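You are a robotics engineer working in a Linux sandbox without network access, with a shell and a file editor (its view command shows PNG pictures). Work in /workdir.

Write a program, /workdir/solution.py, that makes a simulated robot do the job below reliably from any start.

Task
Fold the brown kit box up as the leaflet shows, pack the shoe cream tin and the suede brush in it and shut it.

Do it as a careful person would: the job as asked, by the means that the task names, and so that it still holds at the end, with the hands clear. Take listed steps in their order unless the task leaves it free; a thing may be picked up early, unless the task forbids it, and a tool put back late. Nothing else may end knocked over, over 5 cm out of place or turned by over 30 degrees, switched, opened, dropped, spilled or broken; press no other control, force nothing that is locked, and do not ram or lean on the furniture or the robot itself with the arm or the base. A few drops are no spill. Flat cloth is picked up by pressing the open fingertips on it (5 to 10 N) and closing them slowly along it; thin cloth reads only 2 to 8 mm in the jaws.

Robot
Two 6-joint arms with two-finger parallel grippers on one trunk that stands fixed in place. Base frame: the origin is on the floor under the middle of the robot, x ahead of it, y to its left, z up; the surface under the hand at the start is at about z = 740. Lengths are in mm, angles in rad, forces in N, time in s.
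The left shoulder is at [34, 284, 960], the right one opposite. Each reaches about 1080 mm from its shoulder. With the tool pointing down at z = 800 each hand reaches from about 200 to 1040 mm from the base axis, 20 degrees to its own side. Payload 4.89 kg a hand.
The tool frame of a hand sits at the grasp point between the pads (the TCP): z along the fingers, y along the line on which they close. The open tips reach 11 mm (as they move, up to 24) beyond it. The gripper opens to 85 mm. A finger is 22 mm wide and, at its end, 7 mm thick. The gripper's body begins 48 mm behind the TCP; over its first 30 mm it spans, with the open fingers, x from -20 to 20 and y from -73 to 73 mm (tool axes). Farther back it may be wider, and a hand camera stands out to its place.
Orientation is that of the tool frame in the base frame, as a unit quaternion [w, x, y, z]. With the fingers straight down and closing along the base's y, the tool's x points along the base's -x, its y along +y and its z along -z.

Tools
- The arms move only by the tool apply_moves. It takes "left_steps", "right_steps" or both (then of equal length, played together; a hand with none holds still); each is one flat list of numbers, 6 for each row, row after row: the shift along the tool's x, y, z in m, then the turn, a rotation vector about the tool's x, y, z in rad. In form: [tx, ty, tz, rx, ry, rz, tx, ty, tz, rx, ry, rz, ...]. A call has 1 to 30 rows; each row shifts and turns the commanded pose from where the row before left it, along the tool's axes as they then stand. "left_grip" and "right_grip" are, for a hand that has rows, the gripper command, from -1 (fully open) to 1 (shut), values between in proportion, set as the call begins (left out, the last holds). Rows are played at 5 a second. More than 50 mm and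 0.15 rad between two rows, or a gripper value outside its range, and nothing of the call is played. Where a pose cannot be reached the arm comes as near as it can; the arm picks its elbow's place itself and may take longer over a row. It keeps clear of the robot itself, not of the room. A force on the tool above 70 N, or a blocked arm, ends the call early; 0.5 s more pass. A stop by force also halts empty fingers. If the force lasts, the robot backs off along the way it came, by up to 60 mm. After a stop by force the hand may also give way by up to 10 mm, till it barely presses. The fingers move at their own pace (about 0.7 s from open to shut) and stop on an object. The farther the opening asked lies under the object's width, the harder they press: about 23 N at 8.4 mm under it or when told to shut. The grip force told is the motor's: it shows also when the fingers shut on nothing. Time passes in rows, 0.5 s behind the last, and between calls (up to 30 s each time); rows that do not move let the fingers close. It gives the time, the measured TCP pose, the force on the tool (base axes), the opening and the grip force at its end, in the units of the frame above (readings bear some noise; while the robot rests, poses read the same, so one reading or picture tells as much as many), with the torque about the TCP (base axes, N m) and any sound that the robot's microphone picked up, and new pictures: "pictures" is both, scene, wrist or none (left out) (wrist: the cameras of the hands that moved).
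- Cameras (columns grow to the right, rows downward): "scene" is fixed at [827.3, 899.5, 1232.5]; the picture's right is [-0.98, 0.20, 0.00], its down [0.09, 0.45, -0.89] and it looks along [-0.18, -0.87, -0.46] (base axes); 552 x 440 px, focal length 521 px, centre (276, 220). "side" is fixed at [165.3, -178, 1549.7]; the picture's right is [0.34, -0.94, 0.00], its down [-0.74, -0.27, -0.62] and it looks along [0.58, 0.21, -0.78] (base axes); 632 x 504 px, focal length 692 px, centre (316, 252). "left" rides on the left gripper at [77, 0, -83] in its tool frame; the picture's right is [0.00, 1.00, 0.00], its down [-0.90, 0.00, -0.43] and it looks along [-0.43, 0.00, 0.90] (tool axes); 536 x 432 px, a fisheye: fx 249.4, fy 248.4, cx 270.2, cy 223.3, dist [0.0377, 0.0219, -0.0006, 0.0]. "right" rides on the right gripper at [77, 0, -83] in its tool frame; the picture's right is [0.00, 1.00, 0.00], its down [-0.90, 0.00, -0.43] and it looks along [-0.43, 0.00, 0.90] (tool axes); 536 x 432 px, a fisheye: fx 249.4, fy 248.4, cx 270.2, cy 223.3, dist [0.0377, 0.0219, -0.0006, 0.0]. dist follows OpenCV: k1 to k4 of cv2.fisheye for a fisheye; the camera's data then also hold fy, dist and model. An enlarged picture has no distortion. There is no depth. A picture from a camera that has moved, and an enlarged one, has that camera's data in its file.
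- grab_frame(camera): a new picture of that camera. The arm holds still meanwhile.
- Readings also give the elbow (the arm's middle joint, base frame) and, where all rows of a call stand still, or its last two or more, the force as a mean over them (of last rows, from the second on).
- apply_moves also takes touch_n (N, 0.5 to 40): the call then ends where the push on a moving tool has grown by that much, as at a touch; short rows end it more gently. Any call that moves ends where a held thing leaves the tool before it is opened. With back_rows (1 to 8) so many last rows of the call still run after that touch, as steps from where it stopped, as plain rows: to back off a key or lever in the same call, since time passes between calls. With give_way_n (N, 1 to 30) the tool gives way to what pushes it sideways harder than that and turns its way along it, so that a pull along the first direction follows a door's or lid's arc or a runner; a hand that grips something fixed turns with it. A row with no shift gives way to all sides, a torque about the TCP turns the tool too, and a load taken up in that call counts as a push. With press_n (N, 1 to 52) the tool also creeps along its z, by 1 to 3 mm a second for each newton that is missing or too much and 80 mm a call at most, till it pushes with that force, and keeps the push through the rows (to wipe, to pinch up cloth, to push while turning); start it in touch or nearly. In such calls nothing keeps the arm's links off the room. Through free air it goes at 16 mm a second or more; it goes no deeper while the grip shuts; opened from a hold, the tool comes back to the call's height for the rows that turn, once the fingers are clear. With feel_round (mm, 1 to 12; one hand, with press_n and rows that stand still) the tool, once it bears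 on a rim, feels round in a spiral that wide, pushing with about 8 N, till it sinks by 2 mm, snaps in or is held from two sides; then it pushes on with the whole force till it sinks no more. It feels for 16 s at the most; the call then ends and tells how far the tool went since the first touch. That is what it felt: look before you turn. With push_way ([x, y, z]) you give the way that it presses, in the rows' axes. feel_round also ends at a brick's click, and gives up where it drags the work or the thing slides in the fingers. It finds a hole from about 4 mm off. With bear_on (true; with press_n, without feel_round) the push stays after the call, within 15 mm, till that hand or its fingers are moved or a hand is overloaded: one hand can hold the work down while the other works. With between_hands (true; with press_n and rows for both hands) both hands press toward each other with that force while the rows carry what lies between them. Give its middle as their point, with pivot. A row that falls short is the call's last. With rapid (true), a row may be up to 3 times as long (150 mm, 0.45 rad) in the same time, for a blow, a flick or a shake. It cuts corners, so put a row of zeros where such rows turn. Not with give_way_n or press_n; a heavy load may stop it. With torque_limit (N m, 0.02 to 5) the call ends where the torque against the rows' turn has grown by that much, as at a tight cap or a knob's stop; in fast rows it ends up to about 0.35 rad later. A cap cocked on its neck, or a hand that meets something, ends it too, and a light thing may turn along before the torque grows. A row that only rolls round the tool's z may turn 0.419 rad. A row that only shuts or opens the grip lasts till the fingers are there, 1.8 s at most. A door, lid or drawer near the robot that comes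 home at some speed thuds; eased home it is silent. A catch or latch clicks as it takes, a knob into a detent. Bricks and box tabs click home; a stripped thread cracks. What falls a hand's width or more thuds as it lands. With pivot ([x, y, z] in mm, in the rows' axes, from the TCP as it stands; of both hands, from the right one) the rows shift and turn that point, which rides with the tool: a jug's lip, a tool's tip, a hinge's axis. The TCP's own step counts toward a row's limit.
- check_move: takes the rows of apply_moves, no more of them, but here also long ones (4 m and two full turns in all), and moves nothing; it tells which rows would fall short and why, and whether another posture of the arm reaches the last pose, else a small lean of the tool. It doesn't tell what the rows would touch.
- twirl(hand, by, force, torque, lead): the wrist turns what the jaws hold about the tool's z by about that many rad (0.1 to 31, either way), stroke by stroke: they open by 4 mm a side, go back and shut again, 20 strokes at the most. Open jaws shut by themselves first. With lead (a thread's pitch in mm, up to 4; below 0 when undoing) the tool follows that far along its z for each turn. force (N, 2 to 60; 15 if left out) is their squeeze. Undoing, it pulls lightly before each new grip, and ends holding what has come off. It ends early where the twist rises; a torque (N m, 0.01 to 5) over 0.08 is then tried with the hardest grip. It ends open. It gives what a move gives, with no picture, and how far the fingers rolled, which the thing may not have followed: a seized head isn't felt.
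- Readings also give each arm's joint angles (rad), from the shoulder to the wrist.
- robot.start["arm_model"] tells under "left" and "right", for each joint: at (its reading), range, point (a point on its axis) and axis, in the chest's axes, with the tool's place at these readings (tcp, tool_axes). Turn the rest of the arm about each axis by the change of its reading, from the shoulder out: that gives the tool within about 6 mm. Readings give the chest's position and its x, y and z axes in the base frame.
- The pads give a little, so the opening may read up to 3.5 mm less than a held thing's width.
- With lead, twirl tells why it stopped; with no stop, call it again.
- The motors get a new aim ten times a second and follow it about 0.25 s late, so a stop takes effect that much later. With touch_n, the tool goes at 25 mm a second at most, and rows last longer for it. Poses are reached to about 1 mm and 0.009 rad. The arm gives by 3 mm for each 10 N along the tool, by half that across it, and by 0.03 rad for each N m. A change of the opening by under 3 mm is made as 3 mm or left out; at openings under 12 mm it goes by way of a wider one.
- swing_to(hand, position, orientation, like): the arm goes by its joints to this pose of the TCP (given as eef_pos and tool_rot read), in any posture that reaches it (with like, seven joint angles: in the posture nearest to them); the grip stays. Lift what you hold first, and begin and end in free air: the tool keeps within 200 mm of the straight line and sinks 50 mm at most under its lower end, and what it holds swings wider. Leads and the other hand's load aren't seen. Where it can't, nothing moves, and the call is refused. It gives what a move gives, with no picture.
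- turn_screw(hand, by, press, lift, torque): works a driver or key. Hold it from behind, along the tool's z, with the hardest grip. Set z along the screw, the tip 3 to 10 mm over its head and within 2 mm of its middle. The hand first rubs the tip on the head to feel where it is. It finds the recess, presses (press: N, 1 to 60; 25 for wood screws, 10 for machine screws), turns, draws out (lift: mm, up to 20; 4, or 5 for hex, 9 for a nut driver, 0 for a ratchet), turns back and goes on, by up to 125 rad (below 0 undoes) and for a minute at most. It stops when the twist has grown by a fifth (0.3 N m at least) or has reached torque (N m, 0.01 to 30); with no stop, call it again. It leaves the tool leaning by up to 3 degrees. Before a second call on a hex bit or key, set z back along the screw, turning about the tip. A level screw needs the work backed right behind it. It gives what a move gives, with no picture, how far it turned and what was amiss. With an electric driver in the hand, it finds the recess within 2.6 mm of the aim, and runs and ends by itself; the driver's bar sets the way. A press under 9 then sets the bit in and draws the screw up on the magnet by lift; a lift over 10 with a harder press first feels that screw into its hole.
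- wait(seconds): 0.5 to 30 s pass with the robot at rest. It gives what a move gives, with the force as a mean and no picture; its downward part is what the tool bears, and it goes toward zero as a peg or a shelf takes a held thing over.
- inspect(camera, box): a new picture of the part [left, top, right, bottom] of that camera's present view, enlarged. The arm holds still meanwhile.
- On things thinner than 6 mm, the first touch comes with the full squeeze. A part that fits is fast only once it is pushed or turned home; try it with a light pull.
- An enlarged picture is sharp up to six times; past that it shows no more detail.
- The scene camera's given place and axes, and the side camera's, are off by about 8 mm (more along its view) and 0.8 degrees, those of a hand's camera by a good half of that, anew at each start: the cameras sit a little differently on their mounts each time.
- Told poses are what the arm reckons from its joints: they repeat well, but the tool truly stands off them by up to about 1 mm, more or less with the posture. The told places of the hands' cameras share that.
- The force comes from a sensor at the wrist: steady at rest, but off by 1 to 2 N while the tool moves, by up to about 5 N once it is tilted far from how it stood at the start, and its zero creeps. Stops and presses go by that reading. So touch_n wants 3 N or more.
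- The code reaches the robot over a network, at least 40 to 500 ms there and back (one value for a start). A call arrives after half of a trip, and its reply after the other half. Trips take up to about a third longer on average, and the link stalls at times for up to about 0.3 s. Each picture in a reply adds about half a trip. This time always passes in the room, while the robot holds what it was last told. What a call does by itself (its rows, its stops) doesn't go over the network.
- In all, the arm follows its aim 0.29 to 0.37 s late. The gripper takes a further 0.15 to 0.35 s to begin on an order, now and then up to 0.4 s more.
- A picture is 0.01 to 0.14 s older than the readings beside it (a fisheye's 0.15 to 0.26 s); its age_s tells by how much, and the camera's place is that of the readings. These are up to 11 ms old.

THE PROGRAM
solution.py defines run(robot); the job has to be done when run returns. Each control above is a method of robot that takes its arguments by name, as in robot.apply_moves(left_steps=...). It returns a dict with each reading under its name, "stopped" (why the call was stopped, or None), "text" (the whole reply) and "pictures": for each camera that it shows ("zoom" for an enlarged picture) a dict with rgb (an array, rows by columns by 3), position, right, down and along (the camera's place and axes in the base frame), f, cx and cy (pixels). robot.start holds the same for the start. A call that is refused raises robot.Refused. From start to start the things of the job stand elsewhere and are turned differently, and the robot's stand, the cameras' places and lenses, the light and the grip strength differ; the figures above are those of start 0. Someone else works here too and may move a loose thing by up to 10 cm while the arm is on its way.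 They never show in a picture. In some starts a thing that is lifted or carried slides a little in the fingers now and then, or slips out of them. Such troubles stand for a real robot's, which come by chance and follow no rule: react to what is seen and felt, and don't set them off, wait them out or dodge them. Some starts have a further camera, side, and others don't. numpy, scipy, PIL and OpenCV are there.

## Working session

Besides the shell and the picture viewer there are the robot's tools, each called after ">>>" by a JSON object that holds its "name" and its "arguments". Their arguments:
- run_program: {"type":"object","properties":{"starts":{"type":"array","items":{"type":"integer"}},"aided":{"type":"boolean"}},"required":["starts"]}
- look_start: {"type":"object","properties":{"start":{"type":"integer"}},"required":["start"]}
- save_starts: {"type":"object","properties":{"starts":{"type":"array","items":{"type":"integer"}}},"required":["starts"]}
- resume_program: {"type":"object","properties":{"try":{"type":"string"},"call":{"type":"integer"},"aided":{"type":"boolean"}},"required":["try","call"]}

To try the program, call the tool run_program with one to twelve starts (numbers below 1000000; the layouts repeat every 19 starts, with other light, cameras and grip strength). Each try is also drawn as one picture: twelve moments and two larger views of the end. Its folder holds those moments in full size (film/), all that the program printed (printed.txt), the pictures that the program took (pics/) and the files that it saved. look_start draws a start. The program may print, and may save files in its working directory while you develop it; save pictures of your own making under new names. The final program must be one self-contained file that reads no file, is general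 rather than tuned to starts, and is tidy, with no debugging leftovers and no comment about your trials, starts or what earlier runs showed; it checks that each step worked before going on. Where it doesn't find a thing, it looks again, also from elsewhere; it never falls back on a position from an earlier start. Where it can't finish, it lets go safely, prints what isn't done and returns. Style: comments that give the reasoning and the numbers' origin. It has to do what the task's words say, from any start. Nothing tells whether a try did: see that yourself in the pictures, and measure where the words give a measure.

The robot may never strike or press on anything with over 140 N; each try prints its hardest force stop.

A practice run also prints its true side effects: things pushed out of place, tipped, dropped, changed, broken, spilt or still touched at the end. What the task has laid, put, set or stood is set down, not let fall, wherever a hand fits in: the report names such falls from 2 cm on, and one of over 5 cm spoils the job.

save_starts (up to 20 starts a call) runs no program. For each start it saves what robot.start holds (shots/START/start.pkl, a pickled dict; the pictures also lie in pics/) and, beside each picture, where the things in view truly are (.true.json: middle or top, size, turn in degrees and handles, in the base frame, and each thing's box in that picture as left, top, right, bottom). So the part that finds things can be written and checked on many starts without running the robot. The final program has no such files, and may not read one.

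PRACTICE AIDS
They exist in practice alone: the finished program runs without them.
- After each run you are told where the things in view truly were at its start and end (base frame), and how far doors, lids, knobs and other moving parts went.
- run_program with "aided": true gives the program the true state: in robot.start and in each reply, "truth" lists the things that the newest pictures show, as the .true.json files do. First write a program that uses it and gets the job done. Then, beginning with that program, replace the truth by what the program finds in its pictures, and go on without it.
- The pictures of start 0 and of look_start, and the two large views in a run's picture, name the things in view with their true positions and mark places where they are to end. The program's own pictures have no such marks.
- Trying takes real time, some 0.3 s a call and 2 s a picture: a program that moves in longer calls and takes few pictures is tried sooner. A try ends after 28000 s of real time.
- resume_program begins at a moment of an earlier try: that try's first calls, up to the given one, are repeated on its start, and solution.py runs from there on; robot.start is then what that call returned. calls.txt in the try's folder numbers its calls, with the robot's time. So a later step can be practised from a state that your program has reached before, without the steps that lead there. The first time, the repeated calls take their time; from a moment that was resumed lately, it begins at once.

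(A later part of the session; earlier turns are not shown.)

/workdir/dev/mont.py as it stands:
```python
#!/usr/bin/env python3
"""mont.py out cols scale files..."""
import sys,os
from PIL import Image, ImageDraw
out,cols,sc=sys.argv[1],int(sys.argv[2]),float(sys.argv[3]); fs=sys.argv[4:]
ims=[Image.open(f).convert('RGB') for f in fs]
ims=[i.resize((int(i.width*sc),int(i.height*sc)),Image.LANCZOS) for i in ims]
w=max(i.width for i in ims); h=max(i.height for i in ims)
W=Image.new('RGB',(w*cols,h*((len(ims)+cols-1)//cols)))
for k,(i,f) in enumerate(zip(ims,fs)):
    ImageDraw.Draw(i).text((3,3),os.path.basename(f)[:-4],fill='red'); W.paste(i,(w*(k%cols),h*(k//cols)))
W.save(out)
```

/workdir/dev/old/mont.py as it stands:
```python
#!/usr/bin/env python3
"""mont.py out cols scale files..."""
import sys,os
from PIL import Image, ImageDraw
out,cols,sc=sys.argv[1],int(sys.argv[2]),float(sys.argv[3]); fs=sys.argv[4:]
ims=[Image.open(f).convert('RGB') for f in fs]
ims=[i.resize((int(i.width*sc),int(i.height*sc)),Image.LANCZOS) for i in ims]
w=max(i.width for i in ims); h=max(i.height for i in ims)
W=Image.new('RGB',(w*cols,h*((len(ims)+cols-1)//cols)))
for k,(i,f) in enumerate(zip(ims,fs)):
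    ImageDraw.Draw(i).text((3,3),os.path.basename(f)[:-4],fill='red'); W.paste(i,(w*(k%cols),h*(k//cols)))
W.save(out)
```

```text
truly, parts that move: brown kit box left back ear turns from 90 (shut) to 0 (open) degrees: 0 at the start, -22 to 163.3 on the way, 89.5 at the end; brown kit box left side turns from 90 (shut) to 0 (open) degrees: 0 at the start, 0 to 144.3 on the way, 90 at the end; brown kit box back wall turns from 90 (shut) to 0 (open) degrees: -0 at the start, -0 to 90.5 on the way, 87.5 at the end; brown kit box right front ear turns from 90 (shut) to 0 (open) degrees: -0 at the start, -18.6 to 159.2 on the way, 89.6 at the end; brown kit box left lid wing turns from 90 (shut) to 0 (open) degrees: 0 at the start, 0 to 164.5 on the way, 91.2 at the end; brown kit box lid turns from 90 (shut) to 0 (open) degrees: 0 at the start, -0.5 to 92.6 on the way, 92.6 at the end; brown kit box left front ear turns from 90 (shut) to 0 (open) degrees: -0 at the start, -22.1 to 163.3 on the way, 89.6 at the end; brown kit box front wall turns from 90 (shut) to 0 (open) degrees: -0 at the start, -0 to 91.3 on the way, 89.4 at the end
The box is folded, packed and shut.

start 151: the program ran to its end; ended at 827 s after 385 calls; force stops 0; side effects: none; picture: runs/075_start151/film.png
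truly, at the start (base frame, mm): brown kit box middle [480.0, 155.0, 741.0], turned 31.0 degrees; shoe cream tin middle [479.0, -120.0, 750.0], turned -63.0 degrees; brown kit box inside top [479.0, 157.0, 743.0], turned 31.0 degrees; suede brush middle [623.0, -130.0, 752.0], turned -62.0 degrees; brown kit box right back ear middle [530.0, 310.0, 741.0], turned to 0.0 degrees (shut 90.0, open 0.0); brown kit box right lid wing middle [467.0, 395.0, 741.0], turned to 0.0 degrees (shut 90.0, open 0.0); leaflet middle [819.0, 258.0, 873.0], turned -93.0 degrees; brown kit box right side middle [585.0, 218.0, 741.0], turned to 0.0 degrees (shut 90.0, open 0.0); brown kit box back wall middle [425.0, 247.0, 741.0], turned to -0.0 degrees (shut 90.0, open 0.0); brown kit box lid middle [372.0, 335.0, 741.0], turned to -0.0 degrees (shut 90.0, open 0.0); brown kit box right front ear middle [640.0, 126.0, 741.0], turned to -0.0 degrees (shut 90.0, open 0.0); brown kit box lid flap middle [322.0, 419.0, 741.0], turned to 0.0 degrees (shut 90.0, open 0.0); brown kit box inner wall middle [564.0, 14.0, 741.0], turned to -0.0 degrees (shut 90.0, open 0.0); brown kit box left front ear middle [430.0, 0.0, 741.0], turned to -0.0 degrees (shut 90.0, open 0.0); polishing cloth middle [655.0, 729.0, 758.0], its own corners [[591.0, 768.0, 743.0], [640.0, 690.0, 743.0], [732.0, 622.0, 743.0], [624.0, 790.0, 768.0]], 36% lying open; brown kit box wall top middle [550.0, 38.0, 741.0], turned to -0.0 degrees (shut 90.0, open 0.0)
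truly, at the end (base frame, mm): brown kit box middle [475.0, 154.0, 741.0], turned 10.0 degrees; shoe cream tin middle [516.0, 159.0, 753.0], turned 95.0 degrees; brown kit box inside top [474.0, 156.0, 743.0], turned 10.0 degrees; suede brush middle [436.0, 145.0, 755.0], turned -80.0 degrees; brown kit box wall top middle [488.0, 77.0, 793.0], turned to 89.8 degrees (shut 90.0, open 0.0); brown kit box lid middle [473.0, 161.0, 792.0], turned to 92.5 degrees (shut 90.0, open 0.0); brown kit box lid flap middle [486.0, 85.0, 771.0], turned to 87.1 degrees (shut 90.0, open 0.0); brown kit box inner wall middle [487.0, 80.0, 767.0], turned to 89.5 degrees (shut 90.0, open 0.0); brown kit box front wall middle [488.0, 73.0, 767.0], turned to 89.4 degrees (shut 90.0, open 0.0); brown kit box right front ear middle [554.0, 88.0, 767.0], turned to 89.6 degrees (shut 90.0, open 0.0); brown kit box left front ear middle [421.0, 65.0, 767.0], turned to 89.6 degrees (shut 90.0, open 0.0); brown kit box left lid wing middle [384.0, 142.0, 773.0], turned to 91.6 degrees (shut 90.0, open 0.0); brown kit box right lid wing middle [564.0, 173.0, 773.0], turned to 90.2 degrees (shut 90.0, open 0.0); brown kit box right side middle [570.0, 170.0, 767.0], turned to 89.6 degrees (shut 90.0, open 0.0); brown kit box left side middle [379.0, 138.0, 767.0], turned to 89.5 degrees (shut 90.0, open 0.0); brown kit box back wall middle [461.0, 235.0, 767.0], turned to 87.5 degrees (shut 90.0, open 0.0)
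truly, parts that move: brown kit box right back ear turns from 90 (shut) to 0 (open) degrees: 0 at the start, -18.4 to 163.7 on the way, 89.4 at the end; brown kit box right lid wing turns from 90 (shut) to 0 (open) degrees: 0 at the start, 0 to 162.9 on the way, 90.2 at the end; brown kit box right side turns from 90 (shut) to 0 (open) degrees: 0 at the start, 0 to 143 on the way, 89.6 at the end; brown kit box back wall turns from 90 (shut) to 0 (open) degrees: -0 at the start, -0.1 to 90.5 on the way, 87.5 at the end; brown kit box lid turns from 90 (shut) to 0 (open) degrees: -0 at the start, -0.5 to 92.5 on the way, 92.5 at the end; brown kit box right front ear turns from 90 (shut) to 0 (open) degrees: -0 at the start, -18.4 to 164.5 on the way, 89.6 at the end; brown kit box lid flap turns from 90 (shut) to 0 (open) degrees: 0 at the start, 0 to 124.4 on the way, 87.1 at the end; brown kit box inner wall turns from 90 (shut) to 0 (open) degrees: -0 at the start, -0 to 109.6 on the way, 89.5 at the end
The box is folded, packed and shut.

start 152: the program ran to its end; ended at 805 s after 392 calls; force stops 0; side effects: none; picture: runs/075_start152/film.png
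truly, at the start (base frame, mm): brown kit box middle [744.0, 85.0, 741.0], turned -39.0 degrees; shoe cream tin middle [503.0, -90.0, 750.0], turned -163.0 degrees; brown kit box inside top [746.0, 86.0, 743.0], turned -39.0 degrees; suede brush middle [561.0, -218.0, 752.0], turned -169.0 degrees; brown kit box left side middle [650.0, 162.0, 741.0], turned to 0.0 degrees (shut 90.0, open 0.0); leaflet middle [879.0, -190.0, 873.0], turned -138.0 degrees; brown kit box left back ear middle [717.0, 245.0, 741.0], turned to 0.0 degrees (shut 90.0, open 0.0); brown kit box inner wall middle [641.0, -43.0, 741.0], turned to -0.0 degrees (shut 90.0, open 0.0); brown kit box left front ear middle [582.0, 78.0, 741.0], turned to -0.0 degrees (shut 90.0, open 0.0); brown kit box right front ear middle [771.0, -76.0, 741.0], turned to -0.0 degrees (shut 90.0, open 0.0); brown kit box wall top middle [659.0, -21.0, 741.0], turned to -0.0 degrees (shut 90.0, open 0.0); brown kit box left lid wing middle [792.0, 320.0, 741.0], turned to 0.0 degrees (shut 90.0, open 0.0); brown kit box front wall middle [677.0, 2.0, 741.0], turned to -0.0 degrees (shut 90.0, open 0.0); brown kit box back wall middle [812.0, 168.0, 741.0], turned to -0.0 degrees (shut 90.0, open 0.0); brown kit box lid middle [877.0, 247.0, 741.0], turned to 0.0 degrees (shut 90.0, open 0.0); brown kit box right side middle [839.0, 8.0, 741.0], turned to 0.0 degrees (shut 90.0, open 0.0)
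truly, at the end (base frame, mm): brown kit box middle [622.0, 21.0, 741.0], turned -21.0 degrees; shoe cream tin middle [665.0, 6.0, 753.0], turned -32.0 degrees; brown kit box inside top [623.0, 22.0, 743.0], turned -21.0 degrees; suede brush middle [586.0, 35.0, 755.0], turned 69.0 degrees; brown kit box wall top middle [594.0, -53.0, 793.0], turned to 89.0 degrees (shut 90.0, open 0.0); brown kit box lid middle [624.0, 26.0, 792.0], turned to 90.7 degrees (shut 90.0, open 0.0); brown kit box lid flap middle [597.0, -46.0, 771.0], turned to 89.3 degrees (shut 90.0, open 0.0); brown kit box inner wall middle [596.0, -49.0, 768.0], turned to 90.2 degrees (shut 90.0, open 0.0); brown kit box front wall middle [593.0, -56.0, 767.0], turned to 89.4 degrees (shut 90.0, open 0.0); brown kit box left front ear middle [532.0, -29.0, 767.0], turned to 89.6 degrees (shut 90.0, open 0.0); brown kit box right front ear middle [658.0, -76.0, 767.0], turned to 89.6 degrees (shut 90.0, open 0.0); brown kit box left lid wing middle [537.0, 55.0, 773.0], turned to 90.8 degrees (shut 90.0, open 0.0); brown kit box right lid wing middle [709.0, -9.0, 773.0], turned to 88.8 degrees (shut 90.0, open 0.0); brown kit box left side middle [532.0, 55.0, 767.0], turned to 89.8 degrees (shut 90.0, open 0.0); brown kit box right side middle [713.0, -13.0, 767.0], turned to 89.2 degrees (shut 90.0, open 0.0); brown kit box back wall middle [651.0, 98.0, 767.0], turned to 89.3 degrees (shut 90.0, open 0.0)
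truly, parts that move: brown kit box left side turns from 90 (shut) to 0 (open) degrees: 0 at the start, 0 to 142.9 on the way, 89.8 at the end; brown kit box left back ear turns from 90 (shut) to 0 (open) degrees: 0 at the start, -18.2 to 161.9 on the way, 89.6 at the end; brown kit box inner wall turns from 90 (shut) to 0 (open) degrees: -0 at the start, -0 to 107.8 on the way, 90.2 at the end; brown kit box left front ear turns from 90 (shut) to 0 (open) degrees: -0 at the start, -18.3 to 160.3 on the way, 89.6 at the end; brown kit box right front ear turns from 90 (shut) to 0 (open) degrees: -0 at the start, -15.9 to 162.2 on the way, 89.6 at the end; brown kit box wall top turns from 90 (shut) to 0 (open) degrees: -0 at the start, -0 to 96.6 on the way, 89 at the end; brown kit box left lid wing turns from 90 (shut) to 0 (open) degrees: 0 at the start, -0.1 to 167.1 on the way, 90.8 at the end; brown kit box front wall turns from 90 (shut) to 0 (open) degrees: -0 at the start, -0 to 91.3 on the way, 89.4 at the end
The box is folded, packed and shut.

start 153: the program ran to its end; ended at 846 s after 371 calls; force stops 0; side effects: none; picture: runs/075_start153/film.png
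truly, at the start (base frame, mm): brown kit box middle [572.0, 124.0, 741.0], turned -59.0 degrees; shoe cream tin middle [348.0, -55.0, 750.0], turned -171.0 degrees; brown kit box inside top [573.0, 125.0, 743.0], turned -59.0 degrees; suede brush middle [432.0, -131.0, 752.0], turned 176.0 degrees; leaflet middle [754.0, -131.0, 873.0], turned -143.0 degrees; brown kit box left lid wing middle [697.0, 329.0, 741.0], turned to 0.0 degrees (shut 90.0, open 0.0); brown kit box right front ear middle [542.0, -36.0, 741.0], turned to -0.0 degrees (shut 90.0, open 0.0); brown kit box left back ear middle [600.0, 284.0, 741.0], turned to 0.0 degrees (shut 90.0, open 0.0); brown kit box right side middle [635.0, 19.0, 741.0], turned to 0.0 degrees (shut 90.0, open 0.0); brown kit box lid middle [751.0, 232.0, 741.0], turned to 0.0 degrees (shut 90.0, open 0.0); brown kit box back wall middle [664.0, 179.0, 741.0], turned to -0.0 degrees (shut 90.0, open 0.0); brown kit box lid flap middle [835.0, 282.0, 741.0], turned to 0.0 degrees (shut 90.0, open 0.0); brown kit box left side middle [509.0, 229.0, 741.0], turned to 0.0 degrees (shut 90.0, open 0.0); brown kit box right back ear middle [726.0, 74.0, 741.0], turned to 0.0 degrees (shut 90.0, open 0.0); brown kit box front wall middle [480.0, 69.0, 741.0], turned to -0.0 degrees (shut 90.0, open 0.0); brown kit box wall top middle [455.0, 54.0, 741.0], turned to -0.0 degrees (shut 90.0, open 0.0)
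truly, at the end (base frame, mm): brown kit box middle [562.0, 118.0, 741.0], turned -59.0 degrees; shoe cream tin middle [584.0, 80.0, 753.0], turned -81.0 degrees; brown kit box inside top [564.0, 119.0, 743.0], turned -59.0 degrees; suede brush middle [543.0, 153.0, 755.0], turned -150.0 degrees; brown kit box wall top middle [495.0, 78.0, 793.0], turned to 90.2 degrees (shut 90.0, open 0.0); brown kit box lid middle [569.0, 121.0, 792.0], turned to 92.5 degrees (shut 90.0, open 0.0); brown kit box lid flap middle [502.0, 82.0, 771.0], turned to 87.1 degrees (shut 90.0, open 0.0); brown kit box inner wall middle [498.0, 80.0, 767.0], turned to 89.0 degrees (shut 90.0, open 0.0); brown kit box front wall middle [492.0, 76.0, 767.0], turned to 89.4 degrees (shut 90.0, open 0.0); brown kit box left front ear middle [461.0, 136.0, 767.0], turned to 89.6 degrees (shut 90.0, open 0.0); brown kit box right front ear middle [529.0, 20.0, 767.0], turned to 89.6 degrees (shut 90.0, open 0.0); brown kit box left lid wing middle [519.0, 198.0, 773.0], turned to 91.2 degrees (shut 90.0, open 0.0); brown kit box right lid wing middle [612.0, 41.0, 773.0], turned to 91.8 degrees (shut 90.0, open 0.0); brown kit box left side middle [513.0, 201.0, 767.0], turned to 89.5 degrees (shut 90.0, open 0.0); brown kit box right side middle [612.0, 34.0, 767.0], turned to 89.3 degrees (shut 90.0, open 0.0); brown kit box back wall middle [634.0, 160.0, 767.0], turned to 87.5 degrees (shut 90.0, open 0.0)
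truly, parts that move: brown kit box left lid wing turns from 90 (shut) to 0 (open) degrees: 0 at the start, 0 to 164.6 on the way, 91.2 at the end; brown kit box right front ear turns from 90 (shut) to 0 (open) degrees: -0 at the start, -16.5 to 163.8 on the way, 89.6 at the end; brown kit box left back ear turns from 90 (shut) to 0 (open) degrees: 0 at the start, -23.1 to 164.8 on the way, 89.4 at the end; brown kit box right side turns from 90 (shut) to 0 (open) degrees: 0 at the start, 0 to 142.3 on the way, 89.3 at the end; brown kit box lid turns from 90 (shut) to 0 (open) degrees: 0 at the start, -0.6 to 92.6 on the way, 92.5 at the end; brown kit box back wall turns from 90 (shut) to 0 (open) degrees: -0 at the start, -0 to 90.5 on the way, 87.5 at the end; brown kit box lid flap turns from 90 (shut) to 0 (open) degrees: 0 at the start, 0 to 123.3 on the way, 87.1 at the end; brown kit box left side turns from 90 (shut) to 0 (open) degrees: 0 at the start, 0 to 144.7 on the way, 89.5 at the end
The box is folded, packed and shut.

start 154: the program ran to its end; ended at 826 s after 362 calls; force stops 0; side effects: none; picture: runs/075_start154/film.png
truly, at the start (base frame, mm): brown kit box middle [599.0, 46.0, 741.0], turned -42.0 degrees; shoe cream tin middle [423.0, -133.0, 750.0], turned -153.0 degrees; brown kit box inside top [600.0, 47.0, 743.0], turned -42.0 degrees; suede brush middle [574.0, -201.0, 752.0], turned -119.0 degrees; brown kit box left side middle [508.0, 128.0, 741.0], turned to 0.0 degrees (shut 90.0, open 0.0); brown kit box left back ear middle [579.0, 207.0, 741.0], turned to 0.0 degrees (shut 90.0, open 0.0); leaflet middle [830.0, -258.0, 873.0], turned -149.0 degrees; brown kit box back wall middle [670.0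, 126.0, 741.0], turned to -0.0 degrees (shut 90.0, open 0.0); brown kit box left front ear middle [436.0, 48.0, 741.0], turned to -0.0 degrees (shut 90.0, open 0.0); brown kit box front wall middle [527.0, -34.0, 741.0], turned to -0.0 degrees (shut 90.0, open 0.0); brown kit box left lid wing middle [658.0, 279.0, 741.0], turned to 0.0 degrees (shut 90.0, open 0.0); brown kit box wall top middle [508.0, -55.0, 741.0], turned to -0.0 degrees (shut 90.0, open 0.0); brown kit box lid middle [739.0, 202.0, 741.0], turned to 0.0 degrees (shut 90.0, open 0.0); brown kit box inner wall middle [489.0, -76.0, 741.0], turned to -0.0 degrees (shut 90.0, open 0.0); brown kit box right side middle [690.0, -36.0, 741.0], turned to 0.0 degrees (shut 90.0, open 0.0); brown kit box right front ear middle [618.0, -115.0, 741.0], turned to -0.0 degrees (shut 90.0, open 0.0)
truly, at the end (base frame, mm): brown kit box middle [589.0, 39.0, 741.0], turned -43.0 degrees; shoe cream tin middle [625.0, 8.0, 753.0], turned -46.0 degrees; brown kit box inside top [590.0, 40.0, 743.0], turned -43.0 degrees; suede brush middle [562.0, 66.0, 755.0], turned -133.0 degrees; brown kit box wall top middle [536.0, -19.0, 793.0], turned to 90.5 degrees (shut 90.0, open 0.0); brown kit box lid middle [594.0, 44.0, 792.0], turned to 92.6 degrees (shut 90.0, open 0.0); brown kit box lid flap middle [542.0, -13.0, 771.0], turned to 87.1 degrees (shut 90.0, open 0.0); brown kit box inner wall middle [539.0, -16.0, 767.0], turned to 88.7 degrees (shut 90.0, open 0.0); brown kit box front wall middle [534.0, -21.0, 767.0], turned to 89.4 degrees (shut 90.0, open 0.0); brown kit box left front ear middle [486.0, 27.0, 767.0], turned to 89.6 degrees (shut 90.0, open 0.0); brown kit box right front ear middle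 [586.0, -64.0, 767.0], turned to 89.6 degrees (shut 90.0, open 0.0); brown kit box left lid wing middle [524.0, 104.0, 773.0], turned to 92.3 degrees (shut 90.0, open 0.0); brown kit box right lid wing middle [659.0, -20.0, 773.0], turned to 91.9 degrees (shut 90.0, open 0.0); brown kit box left side middle [518.0, 105.0, 767.0], turned to 89.3 degrees (shut 90.0, open 0.0); brown kit box right side middle [660.0, -26.0, 767.0], turned to 89.3 degrees (shut 90.0, open 0.0); brown kit box back wall middle [645.0, 100.0, 767.0], turned to 87.5 degrees (shut 90.0, open 0.0)
truly, parts that move: brown kit box left side turns from 90 (shut) to 0 (open) degrees: 0 at the start, 0 to 143.8 on the way, 89.3 at the end; brown kit box left back ear turns from 90 (shut) to 0 (open) degrees: 0 at the start, -20.6 to 164.3 on the way, 89.4 at the end; brown kit box back wall turns from 90 (shut) to 0 (open) degrees: -0 at the start, -0.1 to 90.5 on the way, 87.5 at the end; brown kit box left front ear turns from 90 (shut) to 0 (open) degrees: -0 at the start, -20.6 to 163.7 on the way, 89.6 at the end; brown kit box front wall turns from 90 (shut) to 0 (open) degrees: -0 at the start, -0 to 91.3 on the way, 89.4 at the end; brown kit box left lid wing turns from 90 (shut) to 0 (open) degrees: 0 at the start, 0 to 168.4 on the way, 92.3 at the end; brown kit box wall top turns from 90 (shut) to 0 (open) degrees: -0 at the start, -0 to 97.1 on the way, 90.5 at the end; brown kit box lid turns from 90 (shut) to 0 (open) degrees: 0 at the start, -0.8 to 92.6 on the way, 92.6 at the end
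The box is folded, packed and shut.

start 168: the program ran to its end; ended at 901 s after 392 calls; force stops 0; side effects: none; picture: runs/075_start168/film.png
truly, at the start (base frame, mm): brown kit box middle [681.0, 168.0, 741.0], turned -51.0 degrees; shoe cream tin middle [439.0, 59.0, 750.0], turned -159.0 degrees; brown kit box inside top [682.0, 169.0, 743.0], turned -51.0 degrees; suede brush middle [524.0, -5.0, 752.0], turned -64.0 degrees; brown kit box left side middle [604.0, 263.0, 741.0], turned to 0.0 degrees (shut 90.0, open 0.0); brown kit box right front ear middle [673.0, 5.0, 741.0], turned to -0.0 degrees (shut 90.0, open 0.0); brown kit box left front ear middle [520.0, 196.0, 741.0], turned to -0.0 degrees (shut 90.0, open 0.0); brown kit box left back ear middle [688.0, 329.0, 741.0], turned to 0.0 degrees (shut 90.0, open 0.0); brown kit box inner wall middle [552.0, 65.0, 741.0], turned to -0.0 degrees (shut 90.0, open 0.0); brown kit box right side middle [757.0, 72.0, 741.0], turned to 0.0 degrees (shut 90.0, open 0.0); brown kit box wall top middle [574.0, 83.0, 741.0], turned to -0.0 degrees (shut 90.0, open 0.0); brown kit box front wall middle [597.0, 101.0, 741.0], turned to -0.0 degrees (shut 90.0, open 0.0); brown kit box left lid wing middle [777.0, 387.0, 741.0], turned to 0.0 degrees (shut 90.0, open 0.0); brown kit box back wall middle [764.0, 234.0, 741.0], turned to -0.0 degrees (shut 90.0, open 0.0); leaflet middle [986.0, -18.0, 873.0], turned -148.0 degrees; brown kit box right back ear middle [840.0, 139.0, 741.0], turned to 0.0 degrees (shut 90.0, open 0.0)
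truly, at the end (base frame, mm): brown kit box middle [673.0, 83.0, 741.0], turned 20.0 degrees; shoe cream tin middle [713.0, 98.0, 753.0], turned 71.0 degrees; brown kit box inside top [673.0, 85.0, 743.0], turned 20.0 degrees; suede brush middle [638.0, 67.0, 755.0], turned -69.0 degrees; brown kit box wall top middle [700.0, 9.0, 793.0], turned to 89.7 degrees (shut 90.0, open 0.0); brown kit box lid middle [671.0, 90.0, 791.0], turned to 93.7 degrees (shut 90.0, open 0.0); brown kit box lid flap middle [697.0, 17.0, 768.0], turned to 86.0 degrees (shut 90.0, open 0.0); brown kit box inner wall middle [699.0, 13.0, 767.0], turned to 89.5 degrees (shut 90.0, open 0.0); brown kit box front wall middle [701.0, 6.0, 767.0], turned to 89.4 degrees (shut 90.0, open 0.0); brown kit box left front ear middle [637.0, -14.0, 767.0], turned to 89.6 degrees (shut 90.0, open 0.0); brown kit box right front ear middle [763.0, 33.0, 767.0], turned to 89.6 degrees (shut 90.0, open 0.0); brown kit box left lid wing middle [586.0, 56.0, 771.0], turned to 91.8 degrees (shut 90.0, open 0.0); brown kit box right lid wing middle [757.0, 119.0, 771.0], turned to 92.0 degrees (shut 90.0, open 0.0); brown kit box left side middle [583.0, 50.0, 767.0], turned to 89.9 degrees (shut 90.0, open 0.0); brown kit box right side middle [764.0, 116.0, 767.0], turned to 89.9 degrees (shut 90.0, open 0.0); brown kit box back wall middle [645.0, 161.0, 767.0], turned to 87.6 degrees (shut 90.0, open 0.0)
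truly, parts that move: brown kit box left side turns from 90 (shut) to 0 (open) degrees: 0 at the start, 0 to 144.7 on the way, 89.9 at the end; brown kit box right front ear turns from 90 (shut) to 0 (open) degrees: -0 at the start, -14.9 to 163.8 on the way, 89.6 at the end; brown kit box left front ear turns from 90 (shut) to 0 (open) degrees: -0 at the start, -23 to 167 on the way, 89.6 at the end; brown kit box left back ear turns from 90 (shut) to 0 (open) degrees: 0 at the start, -23 to 167.6 on the way, 89.5 at the end; brown kit box inner wall turns from 90 (shut) to 0 (open) degrees: -0 at the start, -0 to 108.7 on the way, 89.5 at the end; brown kit box right side turns from 90 (shut) to 0 (open) degrees: 0 at the start, 0 to 141.8 on the way, 89.9 at the end; brown kit box wall top turns from 90 (shut) to 0 (open) degrees: -0 at the start, -0 to 97.8 on the way, 89.7 at the end; brown kit box front wall turns from 90 (shut) to 0 (open) degrees: -0 at the start, -0 to 91.3 on the way, 89.4 at the end
The box is folded, packed and shut.

start 2001: the program ran to its end; ended at 888 s after 377 calls; force stops 0; side effects: none; picture: runs/075_start2001/film.png
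truly, at the start (base frame, mm): brown kit box middle [620.0, 89.0, 741.0], turned -55.0 degrees; shoe cream tin middle [395.0, -33.0, 750.0], turned -147.0 degrees; brown kit box inside top [622.0, 90.0, 743.0], turned -55.0 degrees; suede brush middle [420.0, -164.0, 752.0], turned -61.0 degrees; brown kit box right front ear middle [603.0, -73.0, 741.0], turned to -0.0 degrees (shut 90.0, open 0.0); brown kit box left back ear middle [638.0, 250.0, 741.0], turned to 0.0 degrees (shut 90.0, open 0.0); brown kit box left lid wing middle [730.0, 302.0, 741.0], turned to 0.0 degrees (shut 90.0, open 0.0); brown kit box lid middle [792.0, 209.0, 741.0], turned to 0.0 degrees (shut 90.0, open 0.0); leaflet middle [843.0, -138.0, 873.0], turned -138.0 degrees; brown kit box back wall middle [708.0, 150.0, 741.0], turned to -0.0 degrees (shut 90.0, open 0.0); brown kit box left side middle [550.0, 189.0, 741.0], turned to 0.0 degrees (shut 90.0, open 0.0); brown kit box right side middle [691.0, -11.0, 741.0], turned to 0.0 degrees (shut 90.0, open 0.0); brown kit box inner wall middle [486.0, -6.0, 741.0], turned to -0.0 degrees (shut 90.0, open 0.0); brown kit box wall top middle [509.0, 10.0, 741.0], turned to -0.0 degrees (shut 90.0, open 0.0); brown kit box front wall middle [533.0, 27.0, 741.0], turned to -0.0 degrees (shut 90.0, open 0.0); brown kit box lid flap middle [871.0, 265.0, 741.0], turned to 0.0 degrees (shut 90.0, open 0.0)
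truly, at the end (base frame, mm): brown kit box middle [556.0, 61.0, 741.0], turned -55.0 degrees; shoe cream tin middle [583.0, 23.0, 753.0], turned -52.0 degrees; brown kit box inside top [557.0, 62.0, 743.0], turned -55.0 degrees; suede brush middle [534.0, 91.0, 755.0], turned -144.0 degrees; brown kit box wall top middle [492.0, 15.0, 793.0], turned to 90.2 degrees (shut 90.0, open 0.0); brown kit box lid middle [562.0, 65.0, 792.0], turned to 92.5 degrees (shut 90.0, open 0.0); brown kit box lid flap middle [499.0, 20.0, 771.0], turned to 87.2 degrees (shut 90.0, open 0.0); brown kit box inner wall middle [495.0, 17.0, 767.0], turned to 89.0 degrees (shut 90.0, open 0.0); brown kit box front wall middle [489.0, 13.0, 767.0], turned to 89.4 degrees (shut 90.0, open 0.0); brown kit box right front ear middle [531.0, -40.0, 767.0], turned to 89.6 degrees (shut 90.0, open 0.0); brown kit box left front ear middle [453.0, 70.0, 767.0], turned to 89.6 degrees (shut 90.0, open 0.0); brown kit box right lid wing middle [612.0, -12.0, 773.0], turned to 90.6 degrees (shut 90.0, open 0.0); brown kit box left lid wing middle [506.0, 137.0, 773.0], turned to 92.0 degrees (shut 90.0, open 0.0); brown kit box right side middle [612.0, -18.0, 767.0], turned to 89.5 degrees (shut 90.0, open 0.0); brown kit box left side middle [500.0, 139.0, 767.0], turned to 89.3 degrees (shut 90.0, open 0.0); brown kit box back wall middle [623.0, 108.0, 767.0], turned to 87.5 degrees (shut 90.0, open 0.0)
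truly, parts that move: brown kit box right front ear turns from 90 (shut) to 0 (open) degrees: -0 at the start, -13.3 to 165.8 on the way, 89.6 at the end; brown kit box left back ear turns from 90 (shut) to 0 (open) degrees: 0 at the start, -22 to 161.8 on the way, 89.4 at the end; brown kit box left lid wing turns from 90 (shut) to 0 (open) degrees: 0 at the start, 0 to 165 on the way, 92 at the end; brown kit box lid turns from 90 (shut) to 0 (open) degrees: 0 at the start, -0.9 to 92.5 on the way, 92.5 at the end; brown kit box back wall turns from 90 (shut) to 0 (open) degrees: -0 at the start, -0 to 90.5 on the way, 87.5 at the end; brown kit box left side turns from 90 (shut) to 0 (open) degrees: 0 at the start, 0 to 144.3 on the way, 89.3 at the end; brown kit box right side turns from 90 (shut) to 0 (open) degrees: 0 at the start, 0 to 141 on the way, 89.5 at the end; brown kit box inner wall turns from 90 (shut) to 0 (open) degrees: -0 at the start, -0 to 109.2 on the way, 89 at the end
The box is folded, packed and shut.

start 30007: the program ran to its end; ended at 860 s after 376 calls; force stops 0; side effects: none; picture: runs/075_start30007/film.png
truly, at the start (base frame, mm): brown kit box middle [620.0, 88.0, 741.0], turned -55.0 degrees; shoe cream tin middle [395.0, -33.0, 750.0], turned -147.0 degrees; brown kit box inside top [622.0, 89.0, 743.0], turned -55.0 degrees; suede brush middle [420.0, -164.0, 752.0], turned -61.0 degrees; brown kit box left back ear middle [638.0, 250.0, 741.0], turned to 0.0 degrees (shut 90.0, open 0.0); brown kit box left lid wing middle [730.0, 302.0, 741.0], turned to 0.0 degrees (shut 90.0, open 0.0); brown kit box back wall middle [708.0, 150.0, 741.0], turned to -0.0 degrees (shut 90.0, open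 0.0); brown kit box left side middle [550.0, 188.0, 741.0], turned to 0.0 degrees (shut 90.0, open 0.0); brown kit box lid middle [792.0, 209.0, 741.0], turned to 0.0 degrees (shut 90.0, open 0.0); brown kit box lid flap middle [872.0, 265.0, 741.0], turned to 0.0 degrees (shut 90.0, open 0.0); brown kit box right back ear middle [778.0, 50.0, 741.0], turned to 0.0 degrees (shut 90.0, open 0.0); brown kit box right lid wing middle [859.0, 119.0, 741.0], turned to 0.0 degrees (shut 90.0, open 0.0); brown kit box left front ear middle [462.0, 127.0, 741.0], turned to -0.0 degrees (shut 90.0, open 0.0); brown kit box front wall middle [533.0, 27.0, 741.0], turned to -0.0 degrees (shut 90.0, open 0.0); brown kit box right side middle [691.0, -12.0, 741.0], turned to 0.0 degrees (shut 90.0, open 0.0); brown kit box wall top middle [509.0, 10.0, 741.0], turned to -0.0 degrees (shut 90.0, open 0.0)
truly, at the end (base frame, mm): brown kit box middle [555.0, 36.0, 741.0], turned -45.0 degrees; shoe cream tin middle [588.0, 3.0, 753.0], turned -42.0 degrees; suede brush middle [529.0, 62.0, 755.0], turned -135.0 degrees; brown kit box wall top middle [499.0, -19.0, 793.0], turned to 89.1 degrees (shut 90.0, open 0.0); brown kit box lid middle [560.0, 41.0, 792.0], turned to 92.5 degrees (shut 90.0, open 0.0); brown kit box lid flap middle [505.0, -13.0, 771.0], turned to 87.2 degrees (shut 90.0, open 0.0); brown kit box inner wall middle [502.0, -16.0, 768.0], turned to 90.1 degrees (shut 90.0, open 0.0); brown kit box front wall middle [497.0, -22.0, 767.0], turned to 89.4 degrees (shut 90.0, open 0.0); brown kit box right front ear middle [547.0, -67.0, 767.0], turned to 89.6 degrees (shut 90.0, open 0.0); brown kit box left front ear middle [451.0, 28.0, 767.0], turned to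 89.6 degrees (shut 90.0, open 0.0); brown kit box right lid wing middle [622.0, -26.0, 773.0], turned to 90.6 degrees (shut 90.0, open 0.0); brown kit box left lid wing middle [492.0, 104.0, 773.0], turned to 91.5 degrees (shut 90.0, open 0.0); brown kit box right side middle [623.0, -32.0, 767.0], turned to 89.3 degrees (shut 90.0, open 0.0); brown kit box left side middle [486.0, 105.0, 767.0], turned to 89.8 degrees (shut 90.0, open 0.0); brown kit box back wall middle [613.0, 95.0, 767.0], turned to 87.5 degrees (shut 90.0, open 0.0); brown kit box right back ear middle [658.0, 44.0, 767.0], turned to 89.5 degrees (shut 90.0, open 0.0)
truly, parts that move: brown kit box left back ear turns from 90 (shut) to 0 (open) degrees: 0 at the start, -20.3 to 160.8 on the way, 89.4 at the end; brown kit box left lid wing turns from 90 (shut) to 0 (open) degrees: 0 at the start, 0 to 165 on the way, 91.5 at the end; brown kit box back wall turns from 90 (shut) to 0 (open) degrees: -0 at the start, -0.1 to 90.5 on the way, 87.5 at the end; brown kit box left side turns from 90 (shut) to 0 (open) degrees: 0 at the start, 0 to 143.7 on the way, 89.8 at the end; brown kit box lid turns from 90 (shut) to 0 (open) degrees: 0 at the start, -0.8 to 92.5 on the way, 92.5 at the end; brown kit box lid flap turns from 90 (shut) to 0 (open) degrees: 0 at the start, 0 to 122.5 on the way, 87.2 at the end; brown kit box right back ear turns from 90 (shut) to 0 (open) degrees: 0 at the start, -14.3 to 163.9 on the way, 89.5 at the end; brown kit box right lid wing turns from 90 (shut) to 0 (open) degrees: 0 at the start, 0 to 166.3 on the way, 90.6 at the end
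The box is folded, packed and shut.

start 512345: the program ran to its end; ended at 951 s after 376 calls; force stops 0; side effects: none; picture: runs/075_start512345/film.png
truly, at the start (base frame, mm): brown kit box middle [652.0, 113.0, 741.0], turned -13.0 degrees; shoe cream tin middle [443.0, -56.0, 750.0], turned -157.0 degrees; brown kit box inside top [653.0, 115.0, 743.0], turned -13.0 degrees; suede brush middle [498.0, -171.0, 752.0], turned 35.0 degrees; brown kit box back wall middle [677.0, 218.0, 741.0], turned to -0.0 degrees (shut 90.0, open 0.0); brown kit box lid middle [700.0, 317.0, 741.0], turned to -0.0 degrees (shut 90.0, open 0.0); brown kit box right lid wing middle [810.0, 294.0, 741.0], turned to 0.0 degrees (shut 90.0, open 0.0); brown kit box right back ear middle [795.0, 189.0, 741.0], turned to 0.0 degrees (shut 90.0, open 0.0); brown kit box left lid wing middle [592.0, 346.0, 741.0], turned to 0.0 degrees (shut 90.0, open 0.0); brown kit box left back ear middle [558.0, 245.0, 741.0], turned to 0.0 degrees (shut 90.0, open 0.0); brown kit box lid flap middle [722.0, 412.0, 741.0], turned to 0.0 degrees (shut 90.0, open 0.0); brown kit box right side middle [771.0, 85.0, 741.0], turned to 0.0 degrees (shut 90.0, open 0.0); brown kit box left side middle [533.0, 141.0, 741.0], turned to 0.0 degrees (shut 90.0, open 0.0); brown kit box front wall middle [628.0, 9.0, 741.0], turned to -0.0 degrees (shut 90.0, open 0.0); brown kit box right front ear middle [746.0, -19.0, 741.0], turned to -0.0 degrees (shut 90.0, open 0.0); brown kit box wall top middle [621.0, -19.0, 741.0], turned to -0.0 degrees (shut 90.0, open 0.0)
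truly, at the end (base frame, mm): brown kit box middle [649.0, 111.0, 741.0], turned -13.0 degrees; shoe cream tin middle [695.0, 100.0, 753.0], turned -21.0 degrees; brown kit box inside top [649.0, 112.0, 743.0], turned -13.0 degrees; suede brush middle [613.0, 120.0, 755.0], turned -103.0 degrees; brown kit box wall top middle [631.0, 34.0, 793.0], turned to 89.2 degrees (shut 90.0, open 0.0); brown kit box lid middle [650.0, 118.0, 792.0], turned to 92.5 degrees (shut 90.0, open 0.0); brown kit box lid flap middle [633.0, 42.0, 771.0], turned to 87.2 degrees (shut 90.0, open 0.0); brown kit box inner wall middle [632.0, 38.0, 768.0], turned to 90.0 degrees (shut 90.0, open 0.0); brown kit box front wall middle [630.0, 31.0, 767.0], turned to 89.4 degrees (shut 90.0, open 0.0); brown kit box right front ear middle [696.0, 19.0, 767.0], turned to 89.6 degrees (shut 90.0, open 0.0); brown kit box left front ear middle [565.0, 50.0, 767.0], turned to 89.6 degrees (shut 90.0, open 0.0); brown kit box left lid wing middle [561.0, 136.0, 773.0], turned to 91.9 degrees (shut 90.0, open 0.0); brown kit box right lid wing middle [739.0, 94.0, 773.0], turned to 91.9 degrees (shut 90.0, open 0.0); brown kit box left side middle [555.0, 133.0, 767.0], turned to 89.9 degrees (shut 90.0, open 0.0); brown kit box right side middle [743.0, 89.0, 767.0], turned to 89.3 degrees (shut 90.0, open 0.0); brown kit box back wall middle [668.0, 191.0, 767.0], turned to 87.5 degrees (shut 90.0, open 0.0)
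truly, parts that move: brown kit box back wall turns from 90 (shut) to 0 (open) degrees: -0 at the start, -0 to 90.5 on the way, 87.5 at the end; brown kit box lid turns from 90 (shut) to 0 (open) degrees: -0 at the start, -0.5 to 92.5 on the way, 92.5 at the end; brown kit box right lid wing turns from 90 (shut) to 0 (open) degrees: 0 at the start, 0 to 164.5 on the way, 91.9 at the end; brown kit box right back ear turns from 90 (shut) to 0 (open) degrees: 0 at the start, -10.8 to 162.3 on the way, 89.4 at the end; brown kit box left lid wing turns from 90 (shut) to 0 (open) degrees: 0 at the start, -0.1 to 165.4 on the way, 91.9 at the end; brown kit box left back ear turns from 90 (shut) to 0 (open) degrees: 0 at the start, -21.2 to 162.7 on the way, 89.4 at the end; brown kit box lid flap turns from 90 (shut) to 0 (open) degrees: 0 at the start, 0 to 122.2 on the way, 87.2 at the end; brown kit box right side turns from 90 (shut) to 0 (open) degrees: 0 at the start, 0 to 139.8 on the way, 89.3 at the end
The box is folded, packed and shut.

start 777777: the program ran to its end; ended at 902 s after 417 calls; force stops 0; side effects: none; picture: runs/075_start777777/film.png
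truly, at the start (base frame, mm): brown kit box middle [662.0, 108.0, 741.0], turned -55.0 degrees; shoe cream tin middle [406.0, -55.0, 750.0], turned -131.0 degrees; brown kit box inside top [663.0, 109.0, 743.0], turned -55.0 degrees; suede brush middle [493.0, -112.0, 752.0], turned 170.0 degrees; brown kit box left side middle [592.0, 208.0, 741.0], turned to 0.0 degrees (shut 90.0, open 0.0); brown kit box left back ear middle [680.0, 269.0, 741.0], turned to 0.0 degrees (shut 90.0, open 0.0); brown kit box left front ear middle [504.0, 146.0, 741.0], turned to -0.0 degrees (shut 90.0, open 0.0); brown kit box back wall middle [750.0, 169.0, 741.0], turned to -0.0 degrees (shut 90.0, open 0.0); brown kit box left lid wing middle [772.0, 321.0, 741.0], turned to 0.0 degrees (shut 90.0, open 0.0); brown kit box right front ear middle [644.0, -54.0, 741.0], turned to -0.0 degrees (shut 90.0, open 0.0); brown kit box front wall middle [574.0, 46.0, 741.0], turned to -0.0 degrees (shut 90.0, open 0.0); brown kit box wall top middle [551.0, 30.0, 741.0], turned to -0.0 degrees (shut 90.0, open 0.0); brown kit box inner wall middle [527.0, 14.0, 741.0], turned to -0.0 degrees (shut 90.0, open 0.0); brown kit box lid middle [834.0, 228.0, 741.0], turned to 0.0 degrees (shut 90.0, open 0.0); leaflet middle [843.0, -141.0, 873.0], turned -150.0 degrees; brown kit box right side middle [732.0, 8.0, 741.0], turned to 0.0 degrees (shut 90.0, open 0.0)
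truly, at the end (base frame, mm): brown kit box middle [620.0, 2.0, 741.0], turned 25.0 degrees; shoe cream tin middle [661.0, 21.0, 753.0], turned -136.0 degrees; brown kit box inside top [619.0, 4.0, 743.0], turned 25.0 degrees; suede brush middle [586.0, -14.0, 755.0], turned 115.0 degrees; brown kit box wall top middle [653.0, -69.0, 792.0], turned to 90.9 degrees (shut 90.0, open 0.0); brown kit box lid middle [617.0, 9.0, 792.0], turned to 92.5 degrees (shut 90.0, open 0.0); brown kit box lid flap middle [649.0, -61.0, 771.0], turned to 87.1 degrees (shut 90.0, open 0.0); brown kit box inner wall middle [651.0, -65.0, 767.0], turned to 88.3 degrees (shut 90.0, open 0.0); brown kit box front wall middle [654.0, -72.0, 767.0], turned to 89.4 degrees (shut 90.0, open 0.0); brown kit box left front ear middle [592.0, -97.0, 767.0], turned to 89.6 degrees (shut 90.0, open 0.0); brown kit box right front ear middle [714.0, -40.0, 767.0], turned to 89.6 degrees (shut 90.0, open 0.0); brown kit box left lid wing middle [534.0, -33.0, 773.0], turned to 89.5 degrees (shut 90.0, open 0.0); brown kit box right lid wing middle [701.0, 45.0, 773.0], turned to 89.8 degrees (shut 90.0, open 0.0); brown kit box left side middle [532.0, -39.0, 767.0], turned to 89.6 degrees (shut 90.0, open 0.0); brown kit box right side middle [707.0, 43.0, 767.0], turned to 89.3 degrees (shut 90.0, open 0.0); brown kit box back wall middle [585.0, 77.0, 767.0], turned to 87.5 degrees (shut 90.0, open 0.0)
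truly, parts that move: brown kit box left side turns from 90 (shut) to 0 (open) degrees: 0 at the start, 0 to 142.1 on the way, 89.6 at the end; brown kit box left back ear turns from 90 (shut) to 0 (open) degrees: 0 at the start, -16.1 to 160.9 on the way, 89.4 at the end; brown kit box left front ear turns from 90 (shut) to 0 (open) degrees: -0 at the start, -16.1 to 160.5 on the way, 89.6 at the end; brown kit box back wall turns from 90 (shut) to 0 (open) degrees: -0 at the start, -0.1 to 90.5 on the way, 87.5 at the end; brown kit box left lid wing turns from 90 (shut) to 0 (open) degrees: 0 at the start, 0 to 164.9 on the way, 89.5 at the end; brown kit box right front ear turns from 90 (shut) to 0 (open) degrees: -0 at the start, -12.2 to 163.8 on the way, 89.6 at the end; brown kit box front wall turns from 90 (shut) to 0 (open) degrees: -0 at the start, -0 to 91.2 on the way, 89.4 at the end; brown kit box wall top turns from 90 (shut) to 0 (open) degrees: -0 at the start, -0 to 97.8 on the way, 90.9 at the end
things found: there is no room for the hands
The box is folded, packed and shut.
```

```bash
cd /workdir && cmp solution.py bak/sol_074.py && echo same && python3 -m py_compile solution.py && wc -l solution.py && ls -d runs/075_* && python3 dev/mont.py tmp/end075.png 4 0.7 $(for d in runs/075_*; do ls $d/film/11_*; done) && ls -la tmp/end075.png
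```

```text
same
1868 solution.py
runs/075_start147
runs/075_start148
runs/075_start150
runs/075_start151
runs/075_start152
runs/075_start153
runs/075_start154
runs/075_start168
runs/075_start2001
runs/075_start30007
runs/075_start512345
runs/075_start777777
-rw-r--r-- 1 agent agent 1461090 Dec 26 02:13 tmp/end075.png
```

```bash
cd /workdir && grep -nE "open\(|pickle|truth|imwrite|np\.save|\.load\(|start [0-9]+|run [0-9]+|trial|debug|DEBUG|TODO" solution.py | head -30; echo ---; grep -n "^import\|^from" solution.py
```

```text
---
16:import itertools
17:from collections import namedtuple
19:import cv2
20:import numpy as np
21:from scipy.ndimage import map_coordinates
22:from scipy.spatial import cKDTree
23:from scipy.spatial.transform import Rotation
```

View /workdir/tmp/end075.png

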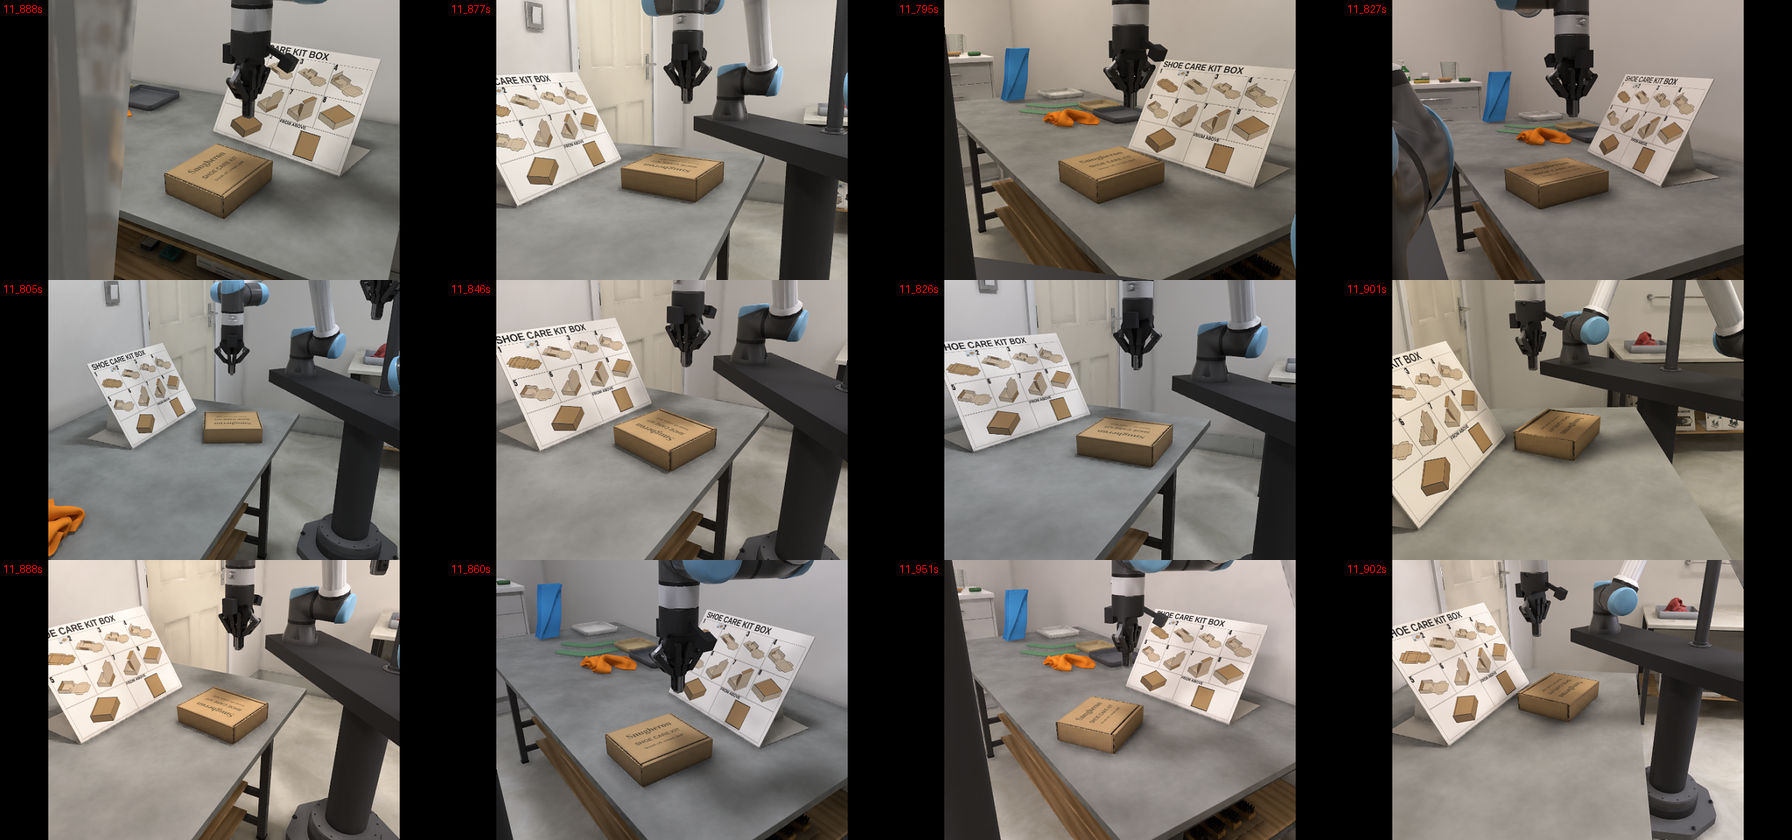

